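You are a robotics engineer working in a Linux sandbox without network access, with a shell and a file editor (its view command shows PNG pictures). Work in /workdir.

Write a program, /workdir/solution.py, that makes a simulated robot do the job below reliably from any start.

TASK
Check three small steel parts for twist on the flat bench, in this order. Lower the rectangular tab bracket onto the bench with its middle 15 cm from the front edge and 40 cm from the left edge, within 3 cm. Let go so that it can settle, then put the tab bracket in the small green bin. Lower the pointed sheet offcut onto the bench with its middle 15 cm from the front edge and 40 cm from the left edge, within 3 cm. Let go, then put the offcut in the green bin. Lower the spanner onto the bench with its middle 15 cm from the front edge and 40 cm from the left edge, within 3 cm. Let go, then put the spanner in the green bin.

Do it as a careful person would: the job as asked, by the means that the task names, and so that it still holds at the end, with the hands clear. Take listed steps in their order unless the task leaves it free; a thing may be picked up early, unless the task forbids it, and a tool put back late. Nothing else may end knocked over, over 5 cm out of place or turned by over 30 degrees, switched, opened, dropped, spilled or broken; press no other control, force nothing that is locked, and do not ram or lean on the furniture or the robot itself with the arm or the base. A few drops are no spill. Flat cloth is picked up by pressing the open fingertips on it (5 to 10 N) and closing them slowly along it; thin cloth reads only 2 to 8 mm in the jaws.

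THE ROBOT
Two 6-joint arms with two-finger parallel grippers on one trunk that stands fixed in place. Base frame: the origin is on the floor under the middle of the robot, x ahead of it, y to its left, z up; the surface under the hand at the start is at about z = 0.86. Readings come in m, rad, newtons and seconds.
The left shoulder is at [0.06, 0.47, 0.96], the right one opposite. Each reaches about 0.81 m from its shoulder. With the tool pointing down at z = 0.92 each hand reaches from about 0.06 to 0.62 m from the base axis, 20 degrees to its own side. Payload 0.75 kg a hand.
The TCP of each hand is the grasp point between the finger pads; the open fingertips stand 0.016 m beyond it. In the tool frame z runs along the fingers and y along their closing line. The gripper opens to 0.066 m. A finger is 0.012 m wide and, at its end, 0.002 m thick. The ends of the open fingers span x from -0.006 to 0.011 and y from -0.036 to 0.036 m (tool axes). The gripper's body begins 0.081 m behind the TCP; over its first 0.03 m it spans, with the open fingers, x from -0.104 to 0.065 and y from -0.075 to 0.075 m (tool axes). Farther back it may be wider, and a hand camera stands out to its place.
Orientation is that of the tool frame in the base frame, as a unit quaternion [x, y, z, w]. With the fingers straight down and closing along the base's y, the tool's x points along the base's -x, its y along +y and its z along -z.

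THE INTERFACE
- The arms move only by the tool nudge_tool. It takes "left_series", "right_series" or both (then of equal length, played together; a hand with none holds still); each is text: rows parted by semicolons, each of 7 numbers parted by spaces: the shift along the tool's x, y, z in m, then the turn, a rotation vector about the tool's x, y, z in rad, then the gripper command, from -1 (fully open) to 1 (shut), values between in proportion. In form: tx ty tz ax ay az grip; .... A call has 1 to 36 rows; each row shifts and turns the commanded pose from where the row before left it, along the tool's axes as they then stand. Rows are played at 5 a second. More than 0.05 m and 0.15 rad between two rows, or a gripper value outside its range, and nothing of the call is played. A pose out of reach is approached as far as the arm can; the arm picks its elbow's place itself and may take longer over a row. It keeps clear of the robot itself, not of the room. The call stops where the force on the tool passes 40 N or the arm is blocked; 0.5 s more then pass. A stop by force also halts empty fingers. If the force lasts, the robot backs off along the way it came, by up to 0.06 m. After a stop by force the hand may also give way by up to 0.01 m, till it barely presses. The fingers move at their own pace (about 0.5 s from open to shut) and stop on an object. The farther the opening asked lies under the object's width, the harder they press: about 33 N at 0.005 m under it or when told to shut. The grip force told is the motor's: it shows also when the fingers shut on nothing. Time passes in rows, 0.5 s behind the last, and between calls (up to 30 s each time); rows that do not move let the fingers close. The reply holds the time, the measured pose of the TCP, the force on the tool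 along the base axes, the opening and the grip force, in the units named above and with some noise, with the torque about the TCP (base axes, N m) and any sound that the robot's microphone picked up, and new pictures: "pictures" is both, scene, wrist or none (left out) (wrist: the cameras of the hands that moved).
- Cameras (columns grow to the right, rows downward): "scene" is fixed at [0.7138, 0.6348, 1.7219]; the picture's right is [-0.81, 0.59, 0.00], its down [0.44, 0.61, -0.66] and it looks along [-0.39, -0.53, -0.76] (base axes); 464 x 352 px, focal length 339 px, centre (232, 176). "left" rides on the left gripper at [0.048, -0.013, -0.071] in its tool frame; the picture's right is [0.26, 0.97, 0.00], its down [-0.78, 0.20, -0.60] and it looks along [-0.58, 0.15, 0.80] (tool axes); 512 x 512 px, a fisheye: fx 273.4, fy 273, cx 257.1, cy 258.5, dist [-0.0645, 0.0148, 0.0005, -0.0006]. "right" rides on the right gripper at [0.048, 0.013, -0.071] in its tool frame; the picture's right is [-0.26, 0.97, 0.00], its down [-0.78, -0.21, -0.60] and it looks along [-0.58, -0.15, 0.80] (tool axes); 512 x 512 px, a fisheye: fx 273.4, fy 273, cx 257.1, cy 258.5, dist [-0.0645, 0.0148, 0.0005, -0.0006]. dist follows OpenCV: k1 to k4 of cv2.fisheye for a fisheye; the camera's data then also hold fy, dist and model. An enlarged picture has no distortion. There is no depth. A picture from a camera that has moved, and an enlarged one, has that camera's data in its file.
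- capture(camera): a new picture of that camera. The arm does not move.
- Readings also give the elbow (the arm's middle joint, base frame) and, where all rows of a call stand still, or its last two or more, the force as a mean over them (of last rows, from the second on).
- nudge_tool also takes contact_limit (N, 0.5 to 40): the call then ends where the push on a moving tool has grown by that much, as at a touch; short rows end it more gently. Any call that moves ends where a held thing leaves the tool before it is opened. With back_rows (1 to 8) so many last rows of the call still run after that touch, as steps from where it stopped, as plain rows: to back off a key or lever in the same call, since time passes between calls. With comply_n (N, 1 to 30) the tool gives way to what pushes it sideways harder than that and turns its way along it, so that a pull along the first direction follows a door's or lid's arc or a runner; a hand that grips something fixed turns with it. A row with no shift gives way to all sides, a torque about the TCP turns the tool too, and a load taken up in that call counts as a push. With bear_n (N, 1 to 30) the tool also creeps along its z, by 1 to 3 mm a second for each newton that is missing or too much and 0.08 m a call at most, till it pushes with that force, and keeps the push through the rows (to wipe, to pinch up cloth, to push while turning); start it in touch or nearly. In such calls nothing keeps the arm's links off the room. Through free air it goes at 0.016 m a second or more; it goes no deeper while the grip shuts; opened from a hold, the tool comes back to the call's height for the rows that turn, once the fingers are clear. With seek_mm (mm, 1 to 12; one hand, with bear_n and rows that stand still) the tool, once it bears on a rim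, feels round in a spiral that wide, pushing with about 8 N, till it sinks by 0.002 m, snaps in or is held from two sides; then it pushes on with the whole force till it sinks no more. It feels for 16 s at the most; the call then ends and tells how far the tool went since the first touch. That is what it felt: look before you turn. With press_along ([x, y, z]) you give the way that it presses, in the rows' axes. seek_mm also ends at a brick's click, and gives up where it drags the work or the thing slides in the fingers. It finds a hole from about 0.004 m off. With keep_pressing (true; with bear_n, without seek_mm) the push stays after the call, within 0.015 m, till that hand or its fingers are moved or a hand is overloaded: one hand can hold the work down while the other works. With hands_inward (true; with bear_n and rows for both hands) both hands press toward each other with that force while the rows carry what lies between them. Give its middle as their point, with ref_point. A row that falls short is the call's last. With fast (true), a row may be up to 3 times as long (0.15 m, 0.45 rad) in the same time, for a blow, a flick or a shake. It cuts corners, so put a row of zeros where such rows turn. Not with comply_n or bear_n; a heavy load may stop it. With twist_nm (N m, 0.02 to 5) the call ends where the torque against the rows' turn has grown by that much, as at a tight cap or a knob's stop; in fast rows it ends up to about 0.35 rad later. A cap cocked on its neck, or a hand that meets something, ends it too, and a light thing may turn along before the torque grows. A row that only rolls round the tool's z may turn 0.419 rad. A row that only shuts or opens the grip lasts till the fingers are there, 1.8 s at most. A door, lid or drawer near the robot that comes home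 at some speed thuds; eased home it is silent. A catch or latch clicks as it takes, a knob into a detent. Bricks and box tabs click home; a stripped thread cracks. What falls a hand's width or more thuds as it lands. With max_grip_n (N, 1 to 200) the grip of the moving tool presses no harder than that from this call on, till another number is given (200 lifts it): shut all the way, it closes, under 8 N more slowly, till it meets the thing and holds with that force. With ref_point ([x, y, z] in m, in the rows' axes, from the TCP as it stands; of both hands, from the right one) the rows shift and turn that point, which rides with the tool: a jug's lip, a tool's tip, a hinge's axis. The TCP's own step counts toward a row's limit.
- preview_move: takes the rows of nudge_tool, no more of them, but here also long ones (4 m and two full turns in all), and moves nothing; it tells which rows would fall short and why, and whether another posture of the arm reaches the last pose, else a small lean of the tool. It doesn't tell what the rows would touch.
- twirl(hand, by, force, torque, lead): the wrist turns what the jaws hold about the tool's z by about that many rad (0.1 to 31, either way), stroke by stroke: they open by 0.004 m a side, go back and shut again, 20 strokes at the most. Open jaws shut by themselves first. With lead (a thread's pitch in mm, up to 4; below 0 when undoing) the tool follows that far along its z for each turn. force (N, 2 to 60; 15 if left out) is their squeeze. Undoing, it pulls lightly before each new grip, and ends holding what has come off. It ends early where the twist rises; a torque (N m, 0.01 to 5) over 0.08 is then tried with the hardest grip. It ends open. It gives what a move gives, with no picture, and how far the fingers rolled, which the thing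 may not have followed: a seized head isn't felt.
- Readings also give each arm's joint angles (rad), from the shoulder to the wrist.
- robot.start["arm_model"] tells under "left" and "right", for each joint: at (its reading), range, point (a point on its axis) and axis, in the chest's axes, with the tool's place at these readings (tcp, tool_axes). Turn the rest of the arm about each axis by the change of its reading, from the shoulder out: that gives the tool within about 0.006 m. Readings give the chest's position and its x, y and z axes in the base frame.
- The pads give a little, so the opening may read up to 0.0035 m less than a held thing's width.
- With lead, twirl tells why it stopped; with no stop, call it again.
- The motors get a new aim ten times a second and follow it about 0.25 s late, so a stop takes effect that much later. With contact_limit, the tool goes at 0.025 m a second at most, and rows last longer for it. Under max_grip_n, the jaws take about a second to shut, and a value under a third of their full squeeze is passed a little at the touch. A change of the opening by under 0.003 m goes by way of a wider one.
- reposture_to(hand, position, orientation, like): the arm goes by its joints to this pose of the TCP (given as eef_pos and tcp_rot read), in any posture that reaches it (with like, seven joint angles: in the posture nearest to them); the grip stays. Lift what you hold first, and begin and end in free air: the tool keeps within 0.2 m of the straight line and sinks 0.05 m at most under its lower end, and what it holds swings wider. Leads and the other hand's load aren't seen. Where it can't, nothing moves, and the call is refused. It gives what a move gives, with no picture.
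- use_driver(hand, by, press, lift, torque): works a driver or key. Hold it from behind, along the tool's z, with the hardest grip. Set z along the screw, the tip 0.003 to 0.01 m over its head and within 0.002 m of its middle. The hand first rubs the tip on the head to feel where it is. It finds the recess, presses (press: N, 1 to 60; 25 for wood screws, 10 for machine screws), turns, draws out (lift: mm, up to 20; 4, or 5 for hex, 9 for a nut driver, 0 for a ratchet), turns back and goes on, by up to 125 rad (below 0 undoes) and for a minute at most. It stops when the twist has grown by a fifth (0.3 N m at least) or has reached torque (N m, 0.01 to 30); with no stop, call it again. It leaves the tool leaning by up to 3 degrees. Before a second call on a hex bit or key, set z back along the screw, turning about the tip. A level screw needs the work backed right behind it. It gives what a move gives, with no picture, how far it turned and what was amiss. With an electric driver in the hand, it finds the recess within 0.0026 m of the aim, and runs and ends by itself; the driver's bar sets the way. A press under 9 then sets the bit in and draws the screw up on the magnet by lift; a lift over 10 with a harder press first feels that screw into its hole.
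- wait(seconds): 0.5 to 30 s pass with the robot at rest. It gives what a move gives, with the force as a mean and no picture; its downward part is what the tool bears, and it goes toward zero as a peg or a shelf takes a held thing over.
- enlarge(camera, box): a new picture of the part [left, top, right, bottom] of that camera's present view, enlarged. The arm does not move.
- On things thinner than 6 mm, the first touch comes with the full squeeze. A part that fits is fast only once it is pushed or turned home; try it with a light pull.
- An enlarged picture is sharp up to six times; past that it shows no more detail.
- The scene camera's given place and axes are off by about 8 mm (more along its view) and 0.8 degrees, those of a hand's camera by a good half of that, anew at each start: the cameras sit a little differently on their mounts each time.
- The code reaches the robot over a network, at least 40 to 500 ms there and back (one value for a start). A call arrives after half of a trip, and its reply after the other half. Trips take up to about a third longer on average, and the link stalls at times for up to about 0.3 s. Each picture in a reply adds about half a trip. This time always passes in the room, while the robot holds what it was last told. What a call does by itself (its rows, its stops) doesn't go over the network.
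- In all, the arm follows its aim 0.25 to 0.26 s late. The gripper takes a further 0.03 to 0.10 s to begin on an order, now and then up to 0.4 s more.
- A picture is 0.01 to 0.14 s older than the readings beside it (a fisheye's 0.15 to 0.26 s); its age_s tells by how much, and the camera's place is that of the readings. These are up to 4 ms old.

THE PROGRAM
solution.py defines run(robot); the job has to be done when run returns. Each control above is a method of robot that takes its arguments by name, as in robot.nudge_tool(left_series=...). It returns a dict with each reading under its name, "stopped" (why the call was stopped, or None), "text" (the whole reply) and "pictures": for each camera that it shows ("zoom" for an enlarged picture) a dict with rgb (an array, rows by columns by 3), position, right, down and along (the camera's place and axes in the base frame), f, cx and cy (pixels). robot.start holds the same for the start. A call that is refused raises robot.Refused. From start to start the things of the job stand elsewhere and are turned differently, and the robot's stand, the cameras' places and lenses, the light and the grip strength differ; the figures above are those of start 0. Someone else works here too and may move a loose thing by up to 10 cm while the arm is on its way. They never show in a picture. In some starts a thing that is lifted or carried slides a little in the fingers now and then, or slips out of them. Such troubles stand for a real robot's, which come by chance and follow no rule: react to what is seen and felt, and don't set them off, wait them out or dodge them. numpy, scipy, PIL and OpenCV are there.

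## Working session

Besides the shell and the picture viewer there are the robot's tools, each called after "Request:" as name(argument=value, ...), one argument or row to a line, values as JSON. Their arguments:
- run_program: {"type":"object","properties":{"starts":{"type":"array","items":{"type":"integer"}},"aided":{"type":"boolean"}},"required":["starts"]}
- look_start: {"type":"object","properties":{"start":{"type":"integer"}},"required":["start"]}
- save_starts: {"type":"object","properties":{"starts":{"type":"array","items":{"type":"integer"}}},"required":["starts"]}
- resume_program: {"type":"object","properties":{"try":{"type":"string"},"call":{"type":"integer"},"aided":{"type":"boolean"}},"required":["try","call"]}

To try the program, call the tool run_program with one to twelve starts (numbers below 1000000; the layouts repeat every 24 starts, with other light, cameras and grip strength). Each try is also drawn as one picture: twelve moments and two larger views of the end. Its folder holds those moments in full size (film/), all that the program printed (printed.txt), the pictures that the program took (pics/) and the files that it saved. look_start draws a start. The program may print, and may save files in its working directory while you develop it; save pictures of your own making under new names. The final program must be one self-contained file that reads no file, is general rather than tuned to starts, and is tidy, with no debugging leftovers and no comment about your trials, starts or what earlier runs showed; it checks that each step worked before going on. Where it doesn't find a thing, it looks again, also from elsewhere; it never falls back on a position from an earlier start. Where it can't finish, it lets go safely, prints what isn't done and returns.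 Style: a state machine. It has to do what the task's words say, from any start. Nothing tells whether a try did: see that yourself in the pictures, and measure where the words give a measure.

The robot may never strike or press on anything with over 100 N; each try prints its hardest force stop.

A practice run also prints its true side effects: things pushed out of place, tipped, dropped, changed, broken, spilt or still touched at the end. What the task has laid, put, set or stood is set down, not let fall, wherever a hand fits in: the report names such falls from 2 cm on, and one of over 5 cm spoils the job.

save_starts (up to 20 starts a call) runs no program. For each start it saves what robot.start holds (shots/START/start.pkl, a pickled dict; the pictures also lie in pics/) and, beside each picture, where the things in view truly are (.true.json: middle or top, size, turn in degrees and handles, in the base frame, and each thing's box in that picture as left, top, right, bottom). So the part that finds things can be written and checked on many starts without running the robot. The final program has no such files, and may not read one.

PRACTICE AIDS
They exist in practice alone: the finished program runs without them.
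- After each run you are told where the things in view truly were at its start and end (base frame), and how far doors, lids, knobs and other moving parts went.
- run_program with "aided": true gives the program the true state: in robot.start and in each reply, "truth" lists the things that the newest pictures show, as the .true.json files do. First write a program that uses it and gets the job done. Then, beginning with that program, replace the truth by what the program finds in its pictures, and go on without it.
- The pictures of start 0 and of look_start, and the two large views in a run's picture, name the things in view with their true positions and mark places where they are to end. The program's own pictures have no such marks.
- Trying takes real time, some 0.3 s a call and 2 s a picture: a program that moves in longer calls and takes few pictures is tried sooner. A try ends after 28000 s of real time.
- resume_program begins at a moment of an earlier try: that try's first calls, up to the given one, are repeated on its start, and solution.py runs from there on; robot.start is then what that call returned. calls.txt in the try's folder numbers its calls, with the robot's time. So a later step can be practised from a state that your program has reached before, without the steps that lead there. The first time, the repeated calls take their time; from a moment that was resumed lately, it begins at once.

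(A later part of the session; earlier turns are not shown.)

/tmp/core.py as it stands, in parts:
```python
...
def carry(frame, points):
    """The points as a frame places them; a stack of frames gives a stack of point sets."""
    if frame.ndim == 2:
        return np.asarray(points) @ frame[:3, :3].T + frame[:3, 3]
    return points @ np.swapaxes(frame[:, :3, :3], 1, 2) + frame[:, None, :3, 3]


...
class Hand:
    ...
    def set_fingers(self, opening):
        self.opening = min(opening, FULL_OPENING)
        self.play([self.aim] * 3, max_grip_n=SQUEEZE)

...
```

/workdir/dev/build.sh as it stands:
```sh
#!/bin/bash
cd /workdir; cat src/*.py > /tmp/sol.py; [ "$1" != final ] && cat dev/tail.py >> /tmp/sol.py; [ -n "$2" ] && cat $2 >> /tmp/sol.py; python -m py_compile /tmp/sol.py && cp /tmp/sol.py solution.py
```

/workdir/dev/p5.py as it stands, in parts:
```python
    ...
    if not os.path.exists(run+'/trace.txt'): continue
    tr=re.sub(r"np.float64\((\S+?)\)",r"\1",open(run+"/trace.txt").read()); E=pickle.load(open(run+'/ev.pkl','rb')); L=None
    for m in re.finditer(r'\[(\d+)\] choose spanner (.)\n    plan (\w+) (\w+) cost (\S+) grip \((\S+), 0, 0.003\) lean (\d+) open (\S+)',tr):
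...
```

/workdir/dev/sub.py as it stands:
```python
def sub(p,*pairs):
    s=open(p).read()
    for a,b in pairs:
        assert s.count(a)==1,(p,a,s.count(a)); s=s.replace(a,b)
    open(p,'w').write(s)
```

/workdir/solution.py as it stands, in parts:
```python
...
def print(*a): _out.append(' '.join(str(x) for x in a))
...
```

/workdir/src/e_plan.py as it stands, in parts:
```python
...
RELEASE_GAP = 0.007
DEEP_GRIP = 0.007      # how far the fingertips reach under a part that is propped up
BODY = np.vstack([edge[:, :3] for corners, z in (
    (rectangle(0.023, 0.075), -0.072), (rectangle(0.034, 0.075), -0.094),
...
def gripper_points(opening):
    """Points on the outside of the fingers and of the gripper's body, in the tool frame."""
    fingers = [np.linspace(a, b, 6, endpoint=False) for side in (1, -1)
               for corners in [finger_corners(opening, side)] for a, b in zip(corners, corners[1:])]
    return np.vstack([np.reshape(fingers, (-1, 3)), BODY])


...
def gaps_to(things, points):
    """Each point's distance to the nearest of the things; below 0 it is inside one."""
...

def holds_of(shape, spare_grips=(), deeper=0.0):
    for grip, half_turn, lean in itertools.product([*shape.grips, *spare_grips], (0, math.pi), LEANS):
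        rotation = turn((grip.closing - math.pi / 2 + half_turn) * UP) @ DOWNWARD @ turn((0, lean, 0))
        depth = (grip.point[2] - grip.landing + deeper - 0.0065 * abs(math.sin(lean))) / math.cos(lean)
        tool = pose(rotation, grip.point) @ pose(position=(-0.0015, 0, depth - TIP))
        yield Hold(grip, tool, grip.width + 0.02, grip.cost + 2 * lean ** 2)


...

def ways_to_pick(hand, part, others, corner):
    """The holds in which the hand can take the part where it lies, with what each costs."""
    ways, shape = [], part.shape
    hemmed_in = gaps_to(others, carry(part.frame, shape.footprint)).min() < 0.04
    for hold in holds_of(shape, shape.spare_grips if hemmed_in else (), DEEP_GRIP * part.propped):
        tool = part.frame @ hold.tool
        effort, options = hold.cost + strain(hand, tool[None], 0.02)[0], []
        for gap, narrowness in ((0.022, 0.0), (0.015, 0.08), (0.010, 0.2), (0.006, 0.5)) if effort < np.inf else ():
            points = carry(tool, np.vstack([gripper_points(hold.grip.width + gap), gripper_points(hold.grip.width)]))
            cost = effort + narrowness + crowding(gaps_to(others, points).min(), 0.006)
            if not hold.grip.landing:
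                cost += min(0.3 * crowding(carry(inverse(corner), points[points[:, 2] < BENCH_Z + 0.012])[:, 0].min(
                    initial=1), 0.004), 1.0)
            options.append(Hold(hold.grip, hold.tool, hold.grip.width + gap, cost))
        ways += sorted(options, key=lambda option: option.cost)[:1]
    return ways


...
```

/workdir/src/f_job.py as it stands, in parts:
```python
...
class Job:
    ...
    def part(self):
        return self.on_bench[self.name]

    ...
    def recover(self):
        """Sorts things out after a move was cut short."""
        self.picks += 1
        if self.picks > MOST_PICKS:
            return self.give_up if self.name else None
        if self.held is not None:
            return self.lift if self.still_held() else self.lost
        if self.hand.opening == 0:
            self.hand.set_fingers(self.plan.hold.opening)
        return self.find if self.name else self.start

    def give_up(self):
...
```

```bash
cd /workdir; PYTHONPATH=dev python - <<'EOF'
from sub import sub
sub('src/e_plan.py',
('''DEEP_GRIP = 0.007      # how far the fingertips reach under a part that is propped up
''','''UNDERCUTS = (0.007, -0.002)   # how far the fingertips reach under a part that is propped up, the better first
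'''),
('''def ways_to_pick(hand, part, others, corner):
    """The holds in which the hand can take the part where it lies, with what each costs."""
    ways, shape = [], part.shape
    hemmed_in = gaps_to(others, carry(part.frame, shape.footprint)).min() < 0.04
    for hold in holds_of(shape, shape.spare_grips if hemmed_in else (), DEEP_GRIP * part.propped):
''','''def holds_on(part, others):
    """The holds that suit the part where it lies; if it is propped up, the fingers must not shut on the prop."""
    shape = part.shape
    spare_grips = shape.spare_grips if gaps_to(others, carry(part.frame, shape.footprint)).min() < 0.04 else ()
    if not part.propped:
        return list(holds_of(shape, spare_grips))
    shutting = np.vstack([gripper_points(opening) for opening in (0, 0.007, 0.014, 0.02)])
    choices = ([hold for hold in holds_of(shape, spare_grips, undercut)
                if gaps_to(others, carry(part.frame @ hold.tool, shutting)).min() > 0] for undercut in UNDERCUTS)
    return next(filter(None, choices), [])


def ways_to_pick(hand, part, others, corner):
    """The holds in which the hand can take the part where it lies, with what each costs."""
    ways = []
    for hold in holds_on(part, others):
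'''),
('def holds_of(shape, spare_grips=(), deeper=0.0):','def holds_of(shape, spare_grips=(), undercut=0.0):'),
('grip.landing + deeper -','grip.landing + undercut -'))
sub('src/f_job.py',
('''        if self.hand.opening == 0:
            self.hand.set_fingers(self.plan.hold.opening)
''','''        if self.hand.opening == 0:
            self.failures.append(self.plan)
            self.hand.set_fingers(self.plan.hold.opening)
'''))
EOF
cd dev; python p5.py 2>&1 | sed 's/np.float64//g' | grep -E 'start(1|21) ' | cut -c1-220; cd ..; dev/build.sh dev dev/drop.py
```

```text
s/028_start1 190 cost 4.93 x -0.025 lean 18 used sweeps [] n 14 good 6 (-0.04, (1.52)) ['approach', 'try_again', 'find', 'look_on_bin', 'choose', 'approach']
s/028_start1 194 cost 5.19 x 0.004 lean 26 used sweeps [] n 10 good 6 (-0.04, (1.55)) ['approach', 'try_again', 'find', 'look_on_bin', 'choose', 'approach']
s/028_start1 198 cost 5.44 x 0.004 lean 13 used sweeps [] n 10 good 6 (-0.04, (1.6)) ['approach', 'try_again', 'find', 'look_on_bin', 'choose', 'approach']
s/028_start1 202 cost 5.18 x -0.011 lean 13 used sweeps [] n 11 good 5 (-0.04, (1.57)) ['approach', 'try_again', 'find', 'look_on_bin', 'choose', 'approach']
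s/028_start1 206 cost 5.31 x -0.025 lean 18 used sweeps [] n 10 good 6 (-0.04, (1.54)) ['approach', 'grasp', 'lift', 'carry_over', 'set_down', 'verify_on_bench']
/028_start21 173 cost 1.89 x 0.004 lean 7 used sweeps [((0.9), (1.0)), ((0.7), (1.08)), ((0.7), (0.83)), ((0.9), (0.78))] n 113 good 0 [] ['approach', 'grasp', 'lift', 'lost', 'find', 'look_on_bin']
/028_start21 191 cost 4.88 x 0.004 lean 7 used sweeps [((1.3), (0.79)), ((1.8), (0.68)), ((1.8), (0.42)), ((1.3), (0.54))] n 89 good 29 (-0.025, (0.91)) ['approach', 'grasp', 'lift', 'carry_over', 'aim_at_bin', 'look_aro
/028_start21 226 cost 1.81 x 0.019 lean 13 used sweeps [((0.2), (1.19)), ((0.1), (1.17))] n 68 good 0 [] ['approach', 'grasp', 'lift', 'carry_over', 'aim_at_bin', 'look_around']
```

Request:
run_program(
  starts=[21,1,7,10],
  aided=true,
)

```text
start 21: the program ran to its end; ended at 567 s after 219 calls; force stops 0; side effects: none; picture: runs/029_start21/film.png
truly, at the start (base frame, m): steel tab bracket middle [0.383, 0.362, 0.871], turned -90.0 degrees; steel work bench middle [0.6, -0.6, 0.43], turned -90.0 degrees; small green bin middle [0.35, -0.035, 0.89], turned -109.0 degrees; steel offcut middle [0.303, 0.196, 0.866], turned -90.0 degrees; spanner middle [0.337, 0.526, 0.864], turned -90.0 degrees
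truly, at the end (base frame, m): steel tab bracket middle [0.352, -0.066, 0.876], turned 162.0 degrees; steel work bench middle [0.6, -0.6, 0.43], turned -90.0 degrees; small green bin middle [0.349, -0.044, 0.89], turned -107.0 degrees; steel offcut middle [0.382, -0.052, 0.874], turned -106.0 degrees; spanner middle [0.35, -0.045, 0.872], turned 104.0 degrees; part sensor plunger middle [0.578, -0.55, 0.905], slid to -0.0 (shut 0.0, open 0.006); steel cross member middle [0.646, 0.51, 0.879], turned -2.0 degrees
truly, parts that move: part sensor plunger slides from 0 (shut) to 6 (open) mm: -0 at the start, -0 to -0 on the way, -0 at the end
the spanner slipped out of the fingers; the spanner slipped out of the fingers {'grasp': 8, 'lost': 2, 'find': 2, 'look_around': 2, 'look_on_bin': 2}

start 1: the program ran to its end; ended at 638 s after 265 calls; force stops 0; side effects: none; picture: runs/029_start1/film.png
truly, at the start (base frame, m): steel tab bracket middle [0.337, 0.334, 0.871], turned -90.0 degrees; steel work bench middle [0.65, -0.6, 0.43], turned -90.0 degrees; small green bin middle [0.417, -0.07, 0.89], turned -86.0 degrees; steel offcut middle [0.348, 0.11, 0.866], turned -90.0 degrees; spanner middle [0.303, 0.484, 0.864], turned -90.0 degrees; steel cross member middle [0.698, 0.51, 0.879], turned -2.0 degrees
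truly, at the end (base frame, m): steel tab bracket middle [0.43, -0.088, 0.876], turned -176.0 degrees; steel work bench middle [0.65, -0.6, 0.43], turned -90.0 degrees; small green bin middle [0.416, -0.067, 0.89], turned -85.0 degrees; steel offcut middle [0.45, -0.058, 0.873], turned -85.0 degrees; spanner middle [0.418, -0.069, 0.873], turned 125.0 degrees
truly, parts that move: part sensor plunger slides from 0 (shut) to 6 (open) mm: -0 at the start, -0 to -0 on the way, -0 at the end
the spanner slipped out of the fingers; the spanner slipped out of the fingers {'grasp': 9, 'lost': 2, 'find': 2, 'look_around': 4, 'look_on_bin': 2}

start 7: the program ran to its end; ended at 644 s after 241 calls; force stops 0; side effects: spanner was dropped, not set down; spanner was let fall 8 cm into its place; picture: runs/029_start7/film.png
truly, at the start (base frame, m): steel tab bracket middle [0.46, 0.327, 0.871], turned -90.0 degrees; steel work bench middle [0.65, -0.6, 0.43], turned -90.0 degrees; small green bin middle [0.396, -0.085, 0.89], turned 91.0 degrees; steel offcut middle [0.422, 0.068, 0.866], turned -90.0 degrees; spanner middle [0.442, 0.495, 0.864], turned -90.0 degrees; part sensor plunger middle [0.628, -0.55, 0.905], slid to -0.0 (shut 0.0, open 0.006)
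truly, at the end (base frame, m): steel tab bracket middle [0.411, -0.078, 0.876], turned 92.0 degrees; steel work bench middle [0.65, -0.6, 0.43], turned -90.0 degrees; small green bin middle [0.395, -0.085, 0.89], turned 91.0 degrees; steel offcut middle [0.411, -0.076, 0.873], turned -12.0 degrees; spanner middle [0.397, -0.086, 0.873], turned 122.0 degrees; part sensor plunger middle [0.628, -0.55, 0.905], slid to -0.0 (shut 0.0, open 0.006)
truly, parts that move: part sensor plunger slides from 0 (shut) to 6 (open) mm: -0 at the start, -0 to -0 on the way, -0 at the end
the spanner slipped out of the fingers; the spanner slipped out of the fingers {'grasp': 9, 'try_again': 2, 'lost': 2, 'find': 4, 'look_around': 2, 'look_on_bin': 4}

start 10: the program ran to its end; ended at 600 s after 202 calls; force stops 0; side effects: spanner was dropped, not set down; spanner was let fall 8 cm into its place; picture: runs/029_start10/film.png
truly, at the start (base frame, m): steel tab bracket middle [0.295, 0.26, 0.871], turned -90.0 degrees; steel work bench middle [0.6, -0.6, 0.43], turned -90.0 degrees; small green bin middle [0.345, -0.114, 0.89], turned 117.0 degrees; steel offcut middle [0.374, 0.071, 0.866], turned -90.0 degrees; spanner middle [0.302, 0.5, 0.864], turned -90.0 degrees; steel cross member middle [0.656, 0.51, 0.879], turned -2.0 degrees
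truly, at the end (base frame, m): steel tab bracket middle [0.341, -0.078, 0.876], turned -153.0 degrees; steel work bench middle [0.6, -0.6, 0.43], turned -90.0 degrees; small green bin middle [0.349, -0.112, 0.89], turned 118.0 degrees; steel offcut middle [0.368, -0.16, 0.871], turned -125.0 degrees; spanner middle [0.348, -0.109, 0.878], turned 84.0 degrees; part sensor plunger middle [0.578, -0.55, 0.905], slid to -0.0 (shut 0.0, open 0.006); steel cross member middle [0.656, 0.51, 0.879], turned -2.0 degrees
truly, parts that move: part sensor plunger slides from 0 (shut) to 6 (open) mm: -0 at the start, -0 to -0 on the way, -0 at the end; red jig clamp arm turns from -3 (shut) to 91 (open) degrees: 88 at the start, 88 to 88 on the way, 88 at the end
the spanner slipped out of the fingers; the spanner was not found; not done: the spanner is not in the bin {'grasp': 6, 'lost': 1, 'find': 1, 'look_around': 1, 'look_on_bin': 2}
```

```bash
cd /workdir; for s in 21 1 7 10; do echo == $s; grep -A45 'DROP' runs/029_start$s/trace.txt | grep -E 'DROP|plan|search spanner|touch|in hand|lost|try_again' | head -32; done
```

```text
== 21
    DROP 165 d 0.087
[165] lost spanner l
    search spanner 3 [0.3753 0.0397 0.9192] 159 q1.00 s0.67 p1 r2
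    plan left bin cost 1.28 grip (0.019, 0, 0.003) lean 0 open 0.036 goal [ 0.347 -0.038] 102 cpu 0.5
    touch False 1 calls [ -0.    0.   -0.    0.6  -0.4 -10.7] tip 59.2 F [1.8, -2.4, 6.4]
    in hand q0.83 s0.83 0.0132 33.0 [-0.  -0.4  0.  -1.3 -0.7 -4.5] h 84
    DROP 183 d 0.075
[183] lost spanner l
    search spanner 3 [0.3748 0.0292 0.9195] 152 q0.96 s0.67 p1 r1
    plan left bin cost 1.22 grip (0.004, 0, 0.003) lean 13 open 0.036 goal [ 0.346 -0.044] 102 cpu 0.5
    touch False 1 calls [-0.4 -0.2 -0.2  0.9 -1.4 -9.3] tip 62.8 F [0.4, -2.6, 5.8]
    in hand q0.57 s1.00 0.0124 33.3 [ 0.  -1.   0.3  0.3 -0.8 -3. ] h 82
    in hand q0.79 s0.50 0.0124 32.5 [ 0.  -1.   0.3  0.3 -0.8 -3. ] h 97
    touch True 3 calls [ 0.  -0.  -0.2  0.5 -0.1 -6.6] tip 10.5 F [2.9, -6.2, 8.6]
    in hand q0.69 s0.33 0.0127 32.9 [ 0.  -1.   0.3  0.3 -0.8 -3. ] h 10
    search spanner 1 None
    search spanner 1 None
    search spanner 2 [ 0.3473 -0.0481  0.865 ] 103 q0.82 s0.83 p-0 r0
== 1
    DROP 208 d 0.169
[208] lost spanner l
    search spanner 3 [0.4327 0.1056 0.86  ] -133 q0.78 s0.67 p-0 r-0
    plan left bin cost 1.06 grip (0.004, 0, 0.003) lean 13 open 0.036 goal [ 0.416 -0.064] 125 cpu 1.1
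    search spanner 1 [0.4326 0.1075 0.86  ] -133 q0.65 s1.00 p-0 r-0
    touch True 4 calls [ -0.1   0.1   0.1  -0.   -0.3 -11.7] tip 0.5 F [1.7, -3.9, 9.0]
    in hand q0.74 s1.00 0.0125 31.5 [ 0.  -0.9  0.4  0.1  0.2 -0.1] h 89
    DROP 228 d 0.086
[228] lost spanner l
    search spanner 3 [0.426  0.0216 0.9192] 177 q0.88 s0.67 p0 r5
    plan left bin cost 1.43 grip (0.004, 0, 0.003) lean 18 open 0.036 goal [ 0.422 -0.068] 126 cpu 0.8
    touch False 1 calls [  0.    0.    0.1   0.   -0.  -13.3] tip 61.9 F [2.5, -3.1, 6.1]
    in hand q0.78 s0.50 0.0129 31.0 [ 0.   0.   0.  -1.   0.  -3.2] h 85
    in hand q0.75 s0.83 0.0129 31.4 [-0.1  0.6 -0.2 -1.4 -1.2 -3. ] h 110
    touch True 3 calls [ -0.6  -0.4  -0.    1.3  -1.8 -11.2] tip 10.4 F [4.0, -5.6, 8.7]
    in hand q0.88 s0.50 0.0129 31.1 [-0.1  0.6 -0.2 -1.4 -1.2 -3. ] h 10
    search spanner 1 None
    search spanner 1 [ 0.4241 -0.0698  0.865 ] 126 q0.69 s0.67 p0 r-0
== 7
    DROP 174 d 0.077
[174] lost spanner l
    search spanner 3 [ 0.405  -0.0566  0.8986] -66 q0.73 s1.00 p-23 r-2
    plan right bin cost 1.06 grip (0.004, 0, 0.003) lean 7 open 0.036 goal [ 0.4   -0.088] 122 cpu 5.7
    search spanner 3 [ 0.4169 -0.0499  0.8968] -67 q0.82 s1.00 p-22 r-2
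    plan right bin cost 1.29 grip (0.004, 0, 0.003) lean 7 open 0.036 goal [ 0.411 -0.08 ] 122 cpu 0.2
    touch False 1 calls [ -0.2   0.1  -0.5  -0.3  -0.9 -11.9] tip 26.4 F [3.1, 3.7, 5.3]
    in hand q0.93 s0.67 0.0132 22.6 [ 0.  -0.1 -0.1 -2.7  0.5 -4.4] h 106
    DROP 202 d 0.164
[202] lost spanner r
    search spanner 3 [ 0.4152 -0.0504  0.8954] -68 q0.87 s1.00 p-20 r-5
    plan right bin cost 1.48 grip (0.004, 0, 0.003) lean 13 open 0.024 goal [ 0.41 -0.08] 122 cpu 0.3
[207] try_again spanner r
    search spanner 3 [ 0.4151 -0.0505  0.8956] -68 q0.87 s1.00 p-20 r-6
    plan right bin cost 1.50 grip (0.004, 0, 0.003) lean 7 open 0.024 goal [ 0.41 -0.08] 122 cpu 0.3
    touch False 1 calls [ -0.1  -0.   -0.5  -0.2  -0.3 -12.3] tip 27.3 F [5.0, 5.0, 5.2]
    in hand q0.77 s1.00 0.013 23.2 [ 0.  -0.3  0.1  3.3  0.5 -1.1] h 112
    in hand q0.84 s0.83 0.013 22.7 [-0.  -0.9 -0.4  3.5  0.8 -0.9] h 91
    touch True 3 calls [-0.1 -0.2 -0.4  0.5 -0.5 -6. ] tip 8.2 F [3.0, 3.1, 8.0]
    in hand q0.93 s0.67 0.013 22.8 [-0.  -0.6 -0.5  4.2  0.8 -0.7] h 8
    search spanner 1 [ 0.409 -0.082  0.865] 121 q0.71 s1.00 p0 r-0
== 10
    DROP 162 d 0.024
[162] lost spanner l
    search spanner 3 None
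    search spanner 1 None
    search spanner 2 None
    search spanner 3 None
    search spanner 7 None
    search spanner 6 None
    search spanner 7 None
    search spanner 6 None
    search spanner 3 None
```

View /workdir/runs/029_start10/film.png

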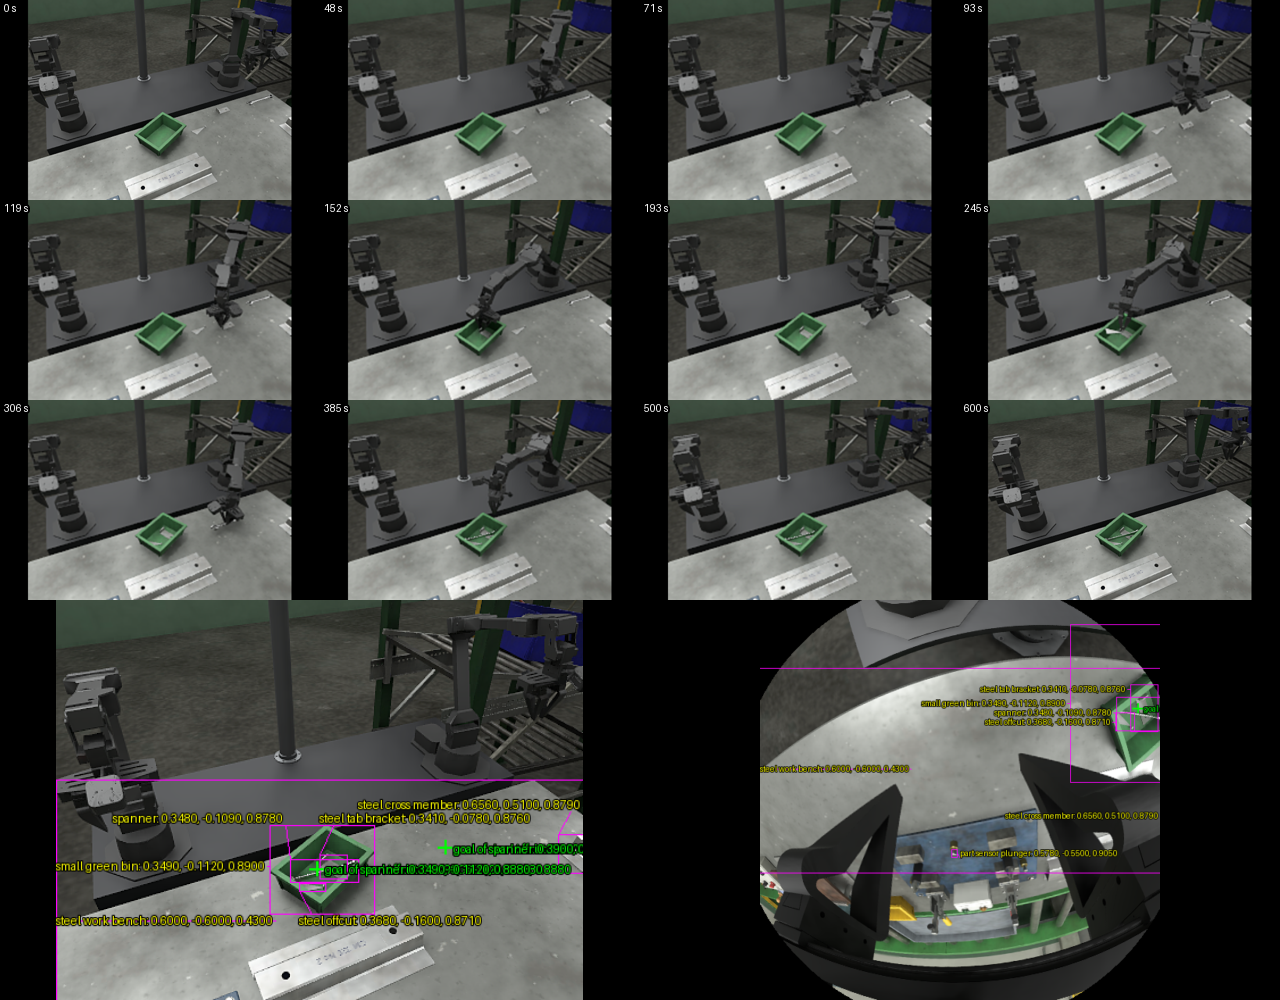

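```bash
cd /workdir; dev/build.sh final; wc -l solution.py; awk 'length>120{print FILENAME": "FNR}' solution.py; python -m pyflakes solution.py 2>&1 | head; grep -nE 'pickle|open\(|truth|DROP|_out|trace|DEEP_GRIP' solution.py; python - <<'EOF'
import ast,re
s=open('/workdir/solution.py').read(); t=ast.parse(s)
names=[n.name for n in ast.walk(t) if isinstance(n,(ast.FunctionDef,ast.ClassDef))]
for n in t.body:
    if isinstance(n,ast.Assign):
        for x in ast.walk(n.targets[0]):
            if isinstance(x,ast.Name): names.append(x.id)
print('used once only:',[n for n in names if len(re.findall(r'\b'+n+r'\b',s))<2])
EOF
cat src/b_view.py
```

```text
1482 solution.py
python3.13: No module named pyflakes
224:    def leave_out(self, points):
1051:            view.leave_out(carry(view.tool @ self.held, self.part.shape.outline))
used once only: ['__post_init__']

# ---------------------------------------------------------------- pictures

GLARE = 246            # the brightness from which a patch shows nothing


def blur(image, sigma):
    return cv2.GaussianBlur(image, (0, 0), sigma)


def finger_corners(width, side, margin=0.0):
    """Four corners for each cross-section of one finger, in the tool frame; side is 1 or -1."""
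    sections = ((TIP + margin, -0.005, 0.008, 0.0, 0.002), (-0.029, -0.020, 0.022, 0.002, 0.020),
                (-0.050, -0.027, 0.028, 0.003, 0.023), (-0.072, -0.020, 0.020, 0.004, 0.026))
    return np.array([[(x, side * (width / 2 + y), z) for x in (x0 - margin, x1 + margin)
                      for y in (y0 - margin, y1 + margin)] for z, x0, x1, y0, y1 in sections])


class View:
    """A wrist picture, with the pose from which it was taken."""

    def __init__(self, hand, reply):
        self.hand, self.lens = hand, reply["pictures"][hand.side]
        self.angles, self.read_tool = hand.readings(reply)
        self.width = reply[hand.side + "_gripper_width"]
        camera = pose(orthonormal([self.lens[axis] for axis in ("right", "down", "along")]), self.lens["position"])
        self.read_mount = inverse(self.read_tool) @ camera
        self.rgb = self.lens["rgb"].astype(np.float32)
        self.grey = blur(self.rgb.mean(2), 1.5)
        self.smooth = blur(np.sqrt(self.rgb + 4), 0.8)
        self.play = np.zeros(6)
        self.update()

    def mount_for(self, errors):
        return self.read_mount @ nudged(np.eye(4), errors[6:])

    def camera_for(self, errors):
        return nudged(self.hand.true_pose(self.angles, self.read_tool, errors) @ self.mount_for(errors), self.play)

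    def update(self):
        """Takes over the hand's present calibration."""
        self.camera = self.camera_for(self.hand.errors)
        self.tool = self.camera @ inverse(self.mount_for(self.hand.errors))
        self.clear, near_fingers = np.zeros((2, *self.grey.shape), np.uint8)
        centre = round(self.lens["cx"]), round(self.lens["cy"])
        cv2.circle(self.clear, centre, round(1.03 * self.lens["f"]), 1, -1)
        self.clear[:4] = self.clear[-4:] = self.clear[:, :4] = self.clear[:, -4:] = 0
        for side in (1, -1):
            corners = finger_corners(self.width, side, 0.004).reshape(-1, 3)
            middles = (corners[:, None] + corners[None]).reshape(-1, 3) / 2
            near_fingers |= self.covered_by(carry(self.tool, middles))
        dark = near_fingers * (self.grey < np.clip(0.5 * np.median(self.grey[self.clear > near_fingers]), 55, 80))
        dark = cv2.morphologyEx(dark, cv2.MORPH_OPEN, np.ones((5, 5)))
        self.clear[cv2.dilate(cv2.morphologyEx(dark, cv2.MORPH_CLOSE, np.ones((9, 9))), np.ones((7, 7))) > 0] = 0
        self.clear[cv2.erode(self.grey, np.ones((15, 15))) > GLARE] = 0

    def covered_by(self, points):
        hull = cv2.convexHull(self.pixels(points).astype(np.int32))
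        return cv2.fillConvexPoly(np.zeros(self.grey.shape, np.uint8), hull, 1)

    def leave_out(self, points):
        self.clear[cv2.dilate(self.covered_by(points), np.ones((13, 13))) > 0] = 0

    def pixels(self, points):
        local = carry(inverse(self.camera), points)
        radius = np.hypot(local[..., 0], local[..., 1]) + 1e-9
        angle = np.minimum(np.arctan2(radius, local[..., 2]), 1.5)
        scale = angle * np.polyval([*self.lens["dist"][::-1], 1], angle ** 2) / radius
        focal, centre = (self.lens["f"], self.lens["fy"]), (self.lens["cx"], self.lens["cy"])
        return local[..., :2] * scale[..., None] * focal + centre

    @staticmethod
    def sample(image, pixels, how=cv2.INTER_LINEAR):
        return cv2.remap(image, pixels.astype(np.float32), None, how)

    def sees(self, pixels):
        return self.sample(self.clear, pixels, cv2.INTER_NEAREST) > 0

    def grain(self, points):
        """How long a pixel is at most on a level surface at these points."""
        offset = points - self.camera[:3, 3]
        return (offset ** 2).sum(-1) / np.abs(offset[..., 2]) / self.lens["f"]


class Grid:
    """Level raster over the bench: rows run along x and columns along y."""

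    def __init__(self, low, high, step, z=BENCH_Z):
        self.low, self.step, self.z = np.array(low, float), step, z
        self.shape = tuple(np.ceil((high - self.low) / step).astype(int))
        self.points = self.at(np.moveaxis(np.indices(self.shape), 0, -1))

    def at(self, cells):
        return np.insert(self.low + self.step * np.asarray(cells), 2, self.z, axis=-1)


# ---------------------------------------------------------------- calibration

# How far the readings may be off: six joints, then the camera's turn and shift on its mount.
ERROR_SPREAD = np.array([0.05, 0.012, 0.012, 0.06, 0.03, 0.05] + [0.005] * 3 + [0.003, 0.003, 0.008])
TCP_SPREAD = 0.004     # how far all of the joints' errors together may shift the TCP
# Per pass: search reach in cells, a single view's play (turn, shift) and the outlier scales in rad.
PASSES = ((26, (0.003, 0.001), (0.08, 0.05, 0.03, 0.02, 0.01, 0.006)),
          (8, (0.004, 0.001), (0.02, 0.01, 0.006, 0.004)),
          (4, (0.005, 0.0015), (0.006, 0.004, 0.003, 0.003)))
BENCH_GRID = Grid((0.15, -0.50), (0.75, 0.75), 0.00125)


class Stains:
    """The fine pattern of the bench's top as one view shows it, seen from straight above."""

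    def __init__(self, view):
        self.camera = view.camera
        rgb, grey = blur(view.rgb, 1.5), view.grey
        steel = (grey > 0.45 * np.percentile(grey[view.clear > 0], 75)) & (grey < 250)
        steel &= rgb[..., 1] < 1.18 * rgb[..., ::2].mean(2)
        pixels = view.pixels(BENCH_GRID.points)
        usable = view.sample(cv2.erode(view.clear * steel, np.ones((9, 9))), pixels, cv2.INTER_NEAREST)
        self.weight = (usable * (view.grain(BENCH_GRID.points) < 0.0035)).astype(np.float32)
        level = view.sample(np.log(view.rgb.mean(2) + 10), pixels)
        self.weight *= 1 - cv2.dilate((np.abs(self.detail(level)) > 0.11).astype(np.uint8), np.ones((13, 13)))
        self.pattern = np.tanh(self.detail(level) / 0.03)

    def detail(self, level):
        fine, coarse = (blur(level * self.weight, sigma) / (blur(self.weight, sigma) + 1e-4) for sigma in (1.2, 4))
        return (fine - coarse) * self.weight

    def rays(self, cells):
        return unit(carry(inverse(self.camera), BENCH_GRID.at(cells)))

    def match(self, other, reach, half=14, stride=20):
        """Rays of both cameras to the stains that both show."""
        shared = cv2.blur(self.weight * other.weight, (2 * half + 1,) * 2)
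        rim, found = half + reach, []
        for i, j in rim + stride * np.argwhere(shared[rim:-rim:stride, rim:-rim:stride] > 0.75):
            score = cv2.matchTemplate(other.pattern[i - rim:i + rim + 1, j - rim:j + rim + 1],
                                      self.pattern[i - half:i + half + 1, j - half:j + half + 1], cv2.TM_CCORR_NORMED)
            row, column = np.unravel_index(score.argmax(), score.shape)
            if score[row, column] < 0.5 or not (0 < row < 2 * reach and 0 < column < 2 * reach):
                continue
            c = score[row - 1:row + 2, column - 1:column + 2]
            mixed = (c[2, 2] + c[0, 0] - c[2, 0] - c[0, 2]) / 4
            bend = np.array([[c[2, 1] + c[0, 1] - 2 * c[1, 1], mixed], [mixed, c[1, 2] + c[1, 0] - 2 * c[1, 1]]])
            if np.linalg.eigvalsh(bend)[1] < -0.025:
                peak = (row, column) - np.linalg.solve(bend, [(c[2, 1] - c[0, 1]) / 2, (c[1, 2] - c[1, 0]) / 2])
                found.append((i, j, *((i, j) + peak - reach)))
        found = np.reshape(found, (-1, 4))
        return self.rays(found[:, :2]), other.rays(found[:, 2:])


def ray_misfit(first, second, first_rays, second_rays):
    """By what angles two cameras' rays miss each other on the bench, and how that changes with their poses."""
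    out, seen = first_rays @ first[:3, :3].T, second_rays @ second[:3, :3].T
    arm = out * ((BENCH_Z - first[2, 3]) / out[:, 2:])
    back = first[:3, 3] + arm - second[:3, 3]
    length = np.linalg.norm(back, axis=1)[:, None, None]
    across = unit(np.cross(seen, (1, 0, 0)))
    gauge = np.stack([across, np.cross(seen, across)], 1) / length
    misfit = gauge @ back[..., None]
    gauge = gauge - misfit * back[:, None] / length ** 2
    slide = np.eye(3) - out[..., None] * UP / out[:, 2, None, None]
    return misfit[..., 0], np.concatenate([-gauge @ slide @ skew(arm), gauge @ slide, gauge @ skew(back), -gauge], 2)


def adjust(hand, views, matches, play, scale):
    """One Gauss-Newton step on the hand's errors and the views' play; returns the count of good matches."""
    count = 6 * len(views)
    cameras = [view.camera_for(hand.errors) for view in views]
    effect = np.vstack([np.transpose([difference(view.camera_for(hand.errors + 1e-4 * one), camera) / 1e-4
                                      for one in np.eye(12)]) for view, camera in zip(views, cameras)])
    effect = np.c_[effect, np.eye(count)]
    normal, slope, good = np.zeros((count, count)), np.zeros(count), 0
    for (i, j), rays in matches.items():
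        misfit, jacobian = ray_misfit(cameras[i], cameras[j], *rays)
        size = np.linalg.norm(misfit, axis=1)
        weight = 1 / (1 + (size / scale) ** 2) ** 2 / scale ** 2
        index = np.r_[6 * i:6 * i + 6, 6 * j:6 * j + 6]
        normal[np.ix_(index, index)] += np.einsum("n,nai,naj->ij", weight, jacobian, jacobian)
        slope[index] += np.einsum("n,nai,na->i", weight, jacobian, misfit)
        good += np.count_nonzero(size < scale)
    prior = np.diag(1 / np.r_[ERROR_SPREAD, np.tile(np.repeat(play, 3), len(views))] ** 2)
    shifts = np.vstack([hand.chain.forward(view.angles)[1][3:] for view in views]) / TCP_SPREAD
    prior[:6, :6] += shifts.T @ shifts / len(views)
    state = np.concatenate([hand.errors] + [view.play for view in views])
    state -= np.linalg.solve(effect.T @ normal @ effect + prior, effect.T @ slope + prior @ state)
    hand.errors = state[:12]
    for view, values in zip(views, state[12:].reshape(-1, 6)):
        view.play = values
    return good


def calibrate(hand, views):
    """Fits the hand's errors to the views; returns how many stains then agree between them."""
    good = 0
    for reach, play, scales in PASSES[:1] + PASSES:
        stains = [Stains(view) for view in views]
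        matches = {(i, j): stains[i].match(stains[j], reach) for i in range(len(views)) for j in range(i)}
        for scale in scales:
            good = adjust(hand, views, matches, play, scale)
        for view in views:
            view.update()
    return good
```

```bash
cd /workdir; cp solution.py dev/final_030.py; rm -rf dev/src_030; cp -r src dev/src_030; md5sum solution.py; ls runs | sed 's/.*start//' | sort -n | uniq | tail -5
```

```text
4c9c13236ddeecdc6ce30996d5194805  solution.py
181
183
186
189
190
```

Request:
run_program(
  starts=[200,201,202,203,204,205,206,207,208,209,210,211],
)

```text
start 200: the program ran to its end; ended at 398 s after 187 calls; force stops 0; side effects: none; picture: runs/030_start200/film.png
truly, at the start (base frame, m): steel tab bracket middle [0.479, 0.328, 0.871], turned -90.0 degrees; steel work bench middle [0.7, -0.6, 0.43], turned -90.0 degrees; small green bin middle [0.414, -0.027, 0.89], turned 98.0 degrees; steel offcut middle [0.357, 0.151, 0.866], turned -90.0 degrees; spanner middle [0.401, 0.274, 0.864], turned -90.0 degrees; steel cross member middle [0.735, 0.51, 0.879], turned -2.0 degrees
truly, at the end (base frame, m): steel tab bracket middle [0.426, -0.062, 0.876], turned 174.0 degrees; steel work bench middle [0.7, -0.6, 0.43], turned -90.0 degrees; small green bin middle [0.415, -0.028, 0.89], turned 99.0 degrees; steel offcut middle [0.449, -0.021, 0.872], turned -81.0 degrees; spanner middle [0.417, -0.029, 0.872], turned 130.0 degrees
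the bracket has settled 1 mm from the check spot
the bracket is in the bin
the offcut has settled 2 mm from the check spot
the offcut is in the bin
the spanner has settled 3 mm from the check spot
the spanner is in the bin

start 201: the program ran to its end; ended at 452 s after 212 calls; force stops 0; side effects: none; picture: runs/030_start201/film.png
truly, at the start (base frame, m): steel tab bracket middle [0.295, 0.3, 0.871], turned -90.0 degrees; steel work bench middle [0.6, -0.6, 0.43], turned -90.0 degrees; small green bin middle [0.361, -0.097, 0.89], turned 23.0 degrees; steel offcut middle [0.41, 0.071, 0.866], turned -90.0 degrees; spanner middle [0.295, 0.468, 0.864], turned -90.0 degrees
truly, at the end (base frame, m): steel tab bracket middle [0.341, -0.1, 0.876], turned -67.0 degrees; steel work bench middle [0.6, -0.6, 0.43], turned -90.0 degrees; small green bin middle [0.36, -0.098, 0.89], turned 23.0 degrees; steel offcut middle [0.35, -0.112, 0.873], turned -156.0 degrees; spanner middle [0.361, -0.1, 0.872], turned 173.0 degrees
truly, parts that move: part sensor plunger slides from 0 (shut) to 6 (open) mm: -0 at the start, -0 to -0 on the way, -0 at the end; red jig clamp arm turns from -3 (shut) to 91 (open) degrees: 88 at the start, 88 to 88 on the way, 88 at the end
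the bracket has settled 1 mm from the check spot
the bracket is in the bin
the offcut has settled 4 mm from the check spot
the offcut is in the bin
the spanner has settled 1 mm from the check spot
the spanner is in the bin

start 202: the program ran to its end; ended at 435 s after 183 calls; force stops 0; side effects: none; picture: runs/030_start202/film.png
truly, at the start (base frame, m): steel tab bracket middle [0.295, 0.26, 0.871], turned -90.0 degrees; steel work bench middle [0.6, -0.6, 0.43], turned -90.0 degrees; small green bin middle [0.345, -0.114, 0.89], turned 117.0 degrees; steel offcut middle [0.374, 0.071, 0.866], turned -90.0 degrees; spanner middle [0.302, 0.5, 0.864], turned -90.0 degrees; part sensor plunger middle [0.578, -0.55, 0.905], slid to -0.0 (shut 0.0, open 0.006)
truly, at the end (base frame, m): steel tab bracket middle [0.339, -0.083, 0.876], turned -153.0 degrees; steel work bench middle [0.6, -0.6, 0.43], turned -90.0 degrees; small green bin middle [0.346, -0.117, 0.89], turned 118.0 degrees; steel offcut middle [0.366, -0.163, 0.871], turned -125.0 degrees; spanner middle [0.346, -0.119, 0.871], turned 87.0 degrees; part sensor plunger middle [0.578, -0.55, 0.905], slid to -0.0 (shut 0.0, open 0.006)
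truly, parts that move: part sensor plunger slides from 0 (shut) to 6 (open) mm: -0 at the start, -0 to -0 on the way, -0 at the end
the bracket has settled 2 mm from the check spot
the bracket is in the bin
the offcut has settled 1 mm from the check spot
the offcut is in the bin
the spanner has settled 2 mm from the check spot
the spanner is in the bin

start 203: the program ran to its end; ended at 427 s after 192 calls; force stops 0; side effects: none; picture: runs/030_start203/film.png
truly, at the start (base frame, m): steel tab bracket middle [0.257, 0.341, 0.871], turned -90.0 degrees; steel work bench middle [0.6, -0.6, 0.43], turned -90.0 degrees; small green bin middle [0.305, -0.032, 0.89], turned 96.0 degrees; steel offcut middle [0.297, 0.203, 0.866], turned -90.0 degrees; spanner middle [0.322, 0.348, 0.864], turned -90.0 degrees
truly, at the end (base frame, m): steel tab bracket middle [0.336, -0.003, 0.876], turned -79.0 degrees; steel work bench middle [0.6, -0.6, 0.43], turned -90.0 degrees; small green bin middle [0.306, -0.03, 0.89], turned 96.0 degrees; steel offcut middle [0.269, 0.001, 0.871], turned 96.0 degrees; spanner middle [0.305, -0.031, 0.87], turned 65.0 degrees; steel cross member middle [0.644, 0.51, 0.879], turned -2.0 degrees
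truly, parts that move: part sensor plunger slides from 0 (shut) to 6 (open) mm: -0 at the start, -0 to -0 on the way, -0 at the end
the bracket has settled 5 mm from the check spot
the bracket is in the bin
the offcut has settled 3 mm from the check spot
the offcut is in the bin
the spanner has settled 0 mm from the check spot
the spanner is in the bin

start 204: the program ran to its end; ended at 341 s after 175 calls; force stops 0; side effects: none; picture: runs/030_start204/film.png
truly, at the start (base frame, m): steel tab bracket middle [0.321, 0.292, 0.871], turned -90.0 degrees; steel work bench middle [0.65, -0.6, 0.43], turned -90.0 degrees; small green bin middle [0.41, -0.04, 0.89], turned -32.0 degrees; steel offcut middle [0.343, 0.174, 0.866], turned -90.0 degrees; spanner middle [0.395, 0.532, 0.864], turned -90.0 degrees
truly, at the end (base frame, m): steel tab bracket middle [0.388, -0.062, 0.876], turned 148.0 degrees; steel work bench middle [0.65, -0.6, 0.43], turned -90.0 degrees; small green bin middle [0.413, -0.04, 0.89], turned -32.0 degrees; steel offcut middle [0.454, -0.07, 0.871], turned -94.0 degrees; spanner middle [0.413, -0.039, 0.87], turned -63.0 degrees
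truly, parts that move: part sensor plunger slides from 0 (shut) to 6 (open) mm: -0 at the start, -0 to -0 on the way, -0 at the end
the bracket has settled 2 mm from the check spot
the bracket is in the bin
the offcut has settled 1 mm from the check spot
the offcut is in the bin
the spanner has settled 4 mm from the check spot
the spanner is in the bin

start 205: the program ran to its end; ended at 408 s after 189 calls; force stops 0; side effects: none; picture: runs/030_start205/film.png
truly, at the start (base frame, m): steel tab bracket middle [0.318, 0.275, 0.871], turned -90.0 degrees; steel work bench middle [0.65, -0.6, 0.43], turned -90.0 degrees; small green bin middle [0.413, -0.072, 0.89], turned -12.0 degrees; steel offcut middle [0.35, 0.122, 0.866], turned -90.0 degrees; spanner middle [0.361, 0.29, 0.864], turned -90.0 degrees
truly, at the end (base frame, m): steel tab bracket middle [0.42, -0.106, 0.876], turned 171.0 degrees; steel work bench middle [0.65, -0.6, 0.43], turned -90.0 degrees; small green bin middle [0.413, -0.072, 0.89], turned -13.0 degrees; steel offcut middle [0.416, -0.055, 0.871], turned -12.0 degrees; spanner middle [0.412, -0.071, 0.87], turned -43.0 degrees
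truly, parts that move: part sensor plunger slides from 0 (shut) to 6 (open) mm: -0 at the start, -0 to -0 on the way, -0 at the end
the bracket has settled 2 mm from the check spot
the bracket is in the bin
the offcut has settled 1 mm from the check spot
the offcut is in the bin
the spanner has settled 2 mm from the check spot
the spanner is in the bin

start 206: the program ran to its end; ended at 361 s after 179 calls; force stops 0; side effects: none; picture: runs/030_start206/film.png
truly, at the start (base frame, m): steel tab bracket middle [0.305, 0.238, 0.871], turned -90.0 degrees; steel work bench middle [0.65, -0.55, 0.43], turned -90.0 degrees; small green bin middle [0.395, 0.002, 0.89], turned 62.0 degrees; steel offcut middle [0.362, 0.265, 0.866], turned -90.0 degrees; spanner middle [0.532, 0.411, 0.864], turned -90.0 degrees
truly, at the end (base frame, m): steel tab bracket middle [0.376, -0.004, 0.876], turned -117.0 degrees; steel work bench middle [0.65, -0.55, 0.43], turned -90.0 degrees; small green bin middle [0.395, 0.002, 0.89], turned 62.0 degrees; steel offcut middle [0.425, -0.011, 0.871], turned -117.0 degrees; spanner middle [0.394, 0.004, 0.872], turned -87.0 degrees
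truly, parts that move: part sensor plunger slides from 0 (shut) to 6 (open) mm: -0 at the start, -0 to -0 on the way, -0 at the end
the bracket has settled 5 mm from the check spot
the bracket is in the bin
the offcut has settled 1 mm from the check spot
the offcut is in the bin
the spanner has settled 2 mm from the check spot
the spanner is in the bin

start 207: the program ran to its end; ended at 335 s after 183 calls; force stops 0; side effects: none; picture: runs/030_start207/film.png
truly, at the start (base frame, m): steel tab bracket middle [0.267, 0.417, 0.871], turned -90.0 degrees; steel work bench middle [0.6, -0.6, 0.43], turned -90.0 degrees; small green bin middle [0.321, -0.017, 0.89], turned 86.0 degrees; steel offcut middle [0.296, 0.276, 0.866], turned -90.0 degrees; spanner middle [0.429, 0.51, 0.864], turned -90.0 degrees
truly, at the end (base frame, m): steel tab bracket middle [0.355, -0.002, 0.876], turned -92.0 degrees; steel work bench middle [0.6, -0.6, 0.43], turned -90.0 degrees; small green bin middle [0.321, -0.014, 0.89], turned 86.0 degrees; steel offcut middle [0.29, 0.025, 0.871], turned 85.0 degrees; spanner middle [0.322, -0.013, 0.87], turned -124.0 degrees
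truly, parts that move: part sensor plunger slides from 0 (shut) to 6 (open) mm: -0 at the start, -0 to -0 on the way, -0 at the end
the bracket has settled 1 mm from the check spot
the bracket is in the bin
the offcut has settled 2 mm from the check spot
the offcut is in the bin
the spanner has settled 4 mm from the check spot
the spanner is in the bin

start 208: the program ran to its end; ended at 423 s after 192 calls; force stops 0; side effects: none; picture: runs/030_start208/film.png
truly, at the start (base frame, m): steel tab bracket middle [0.356, 0.394, 0.871], turned -90.0 degrees; steel work bench middle [0.65, -0.55, 0.43], turned -90.0 degrees; small green bin middle [0.418, -0.042, 0.89], turned 144.0 degrees; steel offcut middle [0.443, 0.143, 0.866], turned -90.0 degrees; spanner middle [0.507, 0.51, 0.864], turned -90.0 degrees
truly, at the end (base frame, m): steel tab bracket middle [0.419, -0.043, 0.876], turned 173.0 degrees; steel work bench middle [0.65, -0.55, 0.43], turned -90.0 degrees; small green bin middle [0.418, -0.042, 0.89], turned 144.0 degrees; steel offcut middle [0.43, -0.053, 0.873], turned -98.0 degrees; spanner middle [0.419, -0.04, 0.872], turned -66.0 degrees
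truly, parts that move: part sensor plunger slides from 0 (shut) to 6 (open) mm: -0 at the start, -0 to -0 on the way, -0 at the end
the bracket has settled 7 mm from the check spot
the bracket is in the bin
the offcut has settled 5 mm from the check spot
the offcut is in the bin
the spanner has settled 2 mm from the check spot
the spanner is in the bin

start 209: the program ran to its end; ended at 643 s after 288 calls; force stops 0; side effects: none; picture: runs/030_start209/film.png
truly, at the start (base frame, m): steel tab bracket middle [0.353, 0.371, 0.871], turned -90.0 degrees; steel work bench middle [0.65, -0.6, 0.43], turned -90.0 degrees; small green bin middle [0.485, -0.074, 0.89], turned -88.0 degrees; steel offcut middle [0.343, 0.178, 0.866], turned -90.0 degrees; spanner middle [0.501, 0.385, 0.864], turned -90.0 degrees
truly, at the end (base frame, m): steel tab bracket middle [0.399, -0.118, 0.876], turned 91.0 degrees; steel work bench middle [0.65, -0.6, 0.43], turned -90.0 degrees; small green bin middle [0.424, -0.127, 0.89], turned -87.0 degrees; steel offcut middle [0.449, -0.168, 0.871], turned -103.0 degrees; spanner middle [0.422, -0.128, 0.87], turned 62.0 degrees
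truly, parts that move: part sensor plunger slides from 0 (shut) to 6 (open) mm: -0 at the start, -0 to -0 on the way, -0 at the end
the bracket has settled 7 mm from the check spot
the bracket is in the bin
the offcut has settled 1 mm from the check spot
the offcut is in the bin
the spanner has settled 2 mm from the check spot
the spanner is in the bin

start 210: the program ran to its end; ended at 430 s after 201 calls; force stops 0; side effects: none; picture: runs/030_start210/film.png
truly, at the start (base frame, m): steel tab bracket middle [0.312, 0.322, 0.871], turned -90.0 degrees; steel work bench middle [0.6, -0.6, 0.43], turned -90.0 degrees; small green bin middle [0.318, -0.138, 0.89], turned 114.0 degrees; steel offcut middle [0.397, 0.105, 0.866], turned -90.0 degrees; spanner middle [0.482, 0.38, 0.864], turned -90.0 degrees
truly, at the end (base frame, m): steel tab bracket middle [0.299, -0.115, 0.876], turned 24.0 degrees; steel work bench middle [0.6, -0.6, 0.43], turned -90.0 degrees; small green bin middle [0.319, -0.14, 0.89], turned 113.0 degrees; steel offcut middle [0.345, -0.167, 0.871], turned 10.0 degrees; spanner middle [0.321, -0.141, 0.873], turned 144.0 degrees
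truly, parts that move: part sensor plunger slides from 0 (shut) to 6 (open) mm: -0 at the start, -0 to -0 on the way, -0 at the end
the bracket has settled 2 mm from the check spot
the bracket is in the bin
the offcut has settled 1 mm from the check spot
the offcut is in the bin
the spanner has settled 3 mm from the check spot
the spanner is in the bin

start 211: the program ran to its end; ended at 482 s after 223 calls; force stops 0; side effects: none; picture: runs/030_start211/film.png
truly, at the start (base frame, m): steel tab bracket middle [0.319, 0.299, 0.871], turned -90.0 degrees; steel work bench middle [0.65, -0.6, 0.43], turned -90.0 degrees; small green bin middle [0.388, -0.024, 0.89], turned 71.0 degrees; steel offcut middle [0.361, 0.211, 0.866], turned -90.0 degrees; spanner middle [0.451, 0.362, 0.864], turned -90.0 degrees
truly, at the end (base frame, m): steel tab bracket middle [0.389, -0.05, 0.876], turned 162.0 degrees; steel work bench middle [0.65, -0.6, 0.43], turned -90.0 degrees; small green bin middle [0.387, -0.025, 0.89], turned 72.0 degrees; steel offcut middle [0.421, -0.034, 0.873], turned -108.0 degrees; spanner middle [0.387, -0.023, 0.872], turned -77.0 degrees
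truly, parts that move: part sensor plunger slides from 0 (shut) to 6 (open) mm: -0 at the start, -0 to -0 on the way, -0 at the end
the bracket has settled 4 mm from the check spot
the bracket is in the bin
the offcut has settled 4 mm from the check spot
the offcut is in the bin
the spanner has settled 1 mm from the check spot
a move was cut short: stopped in row 1 (left hand): the held thing left the tool; the commanded pose is now the measured one
the spanner slipped out of the fingers
a move was cut short: stopped in row 10 (left hand): the held thing left the tool; the commanded pose is now the measured one
the spanner slipped out of the fingers
the spanner is in the bin
```

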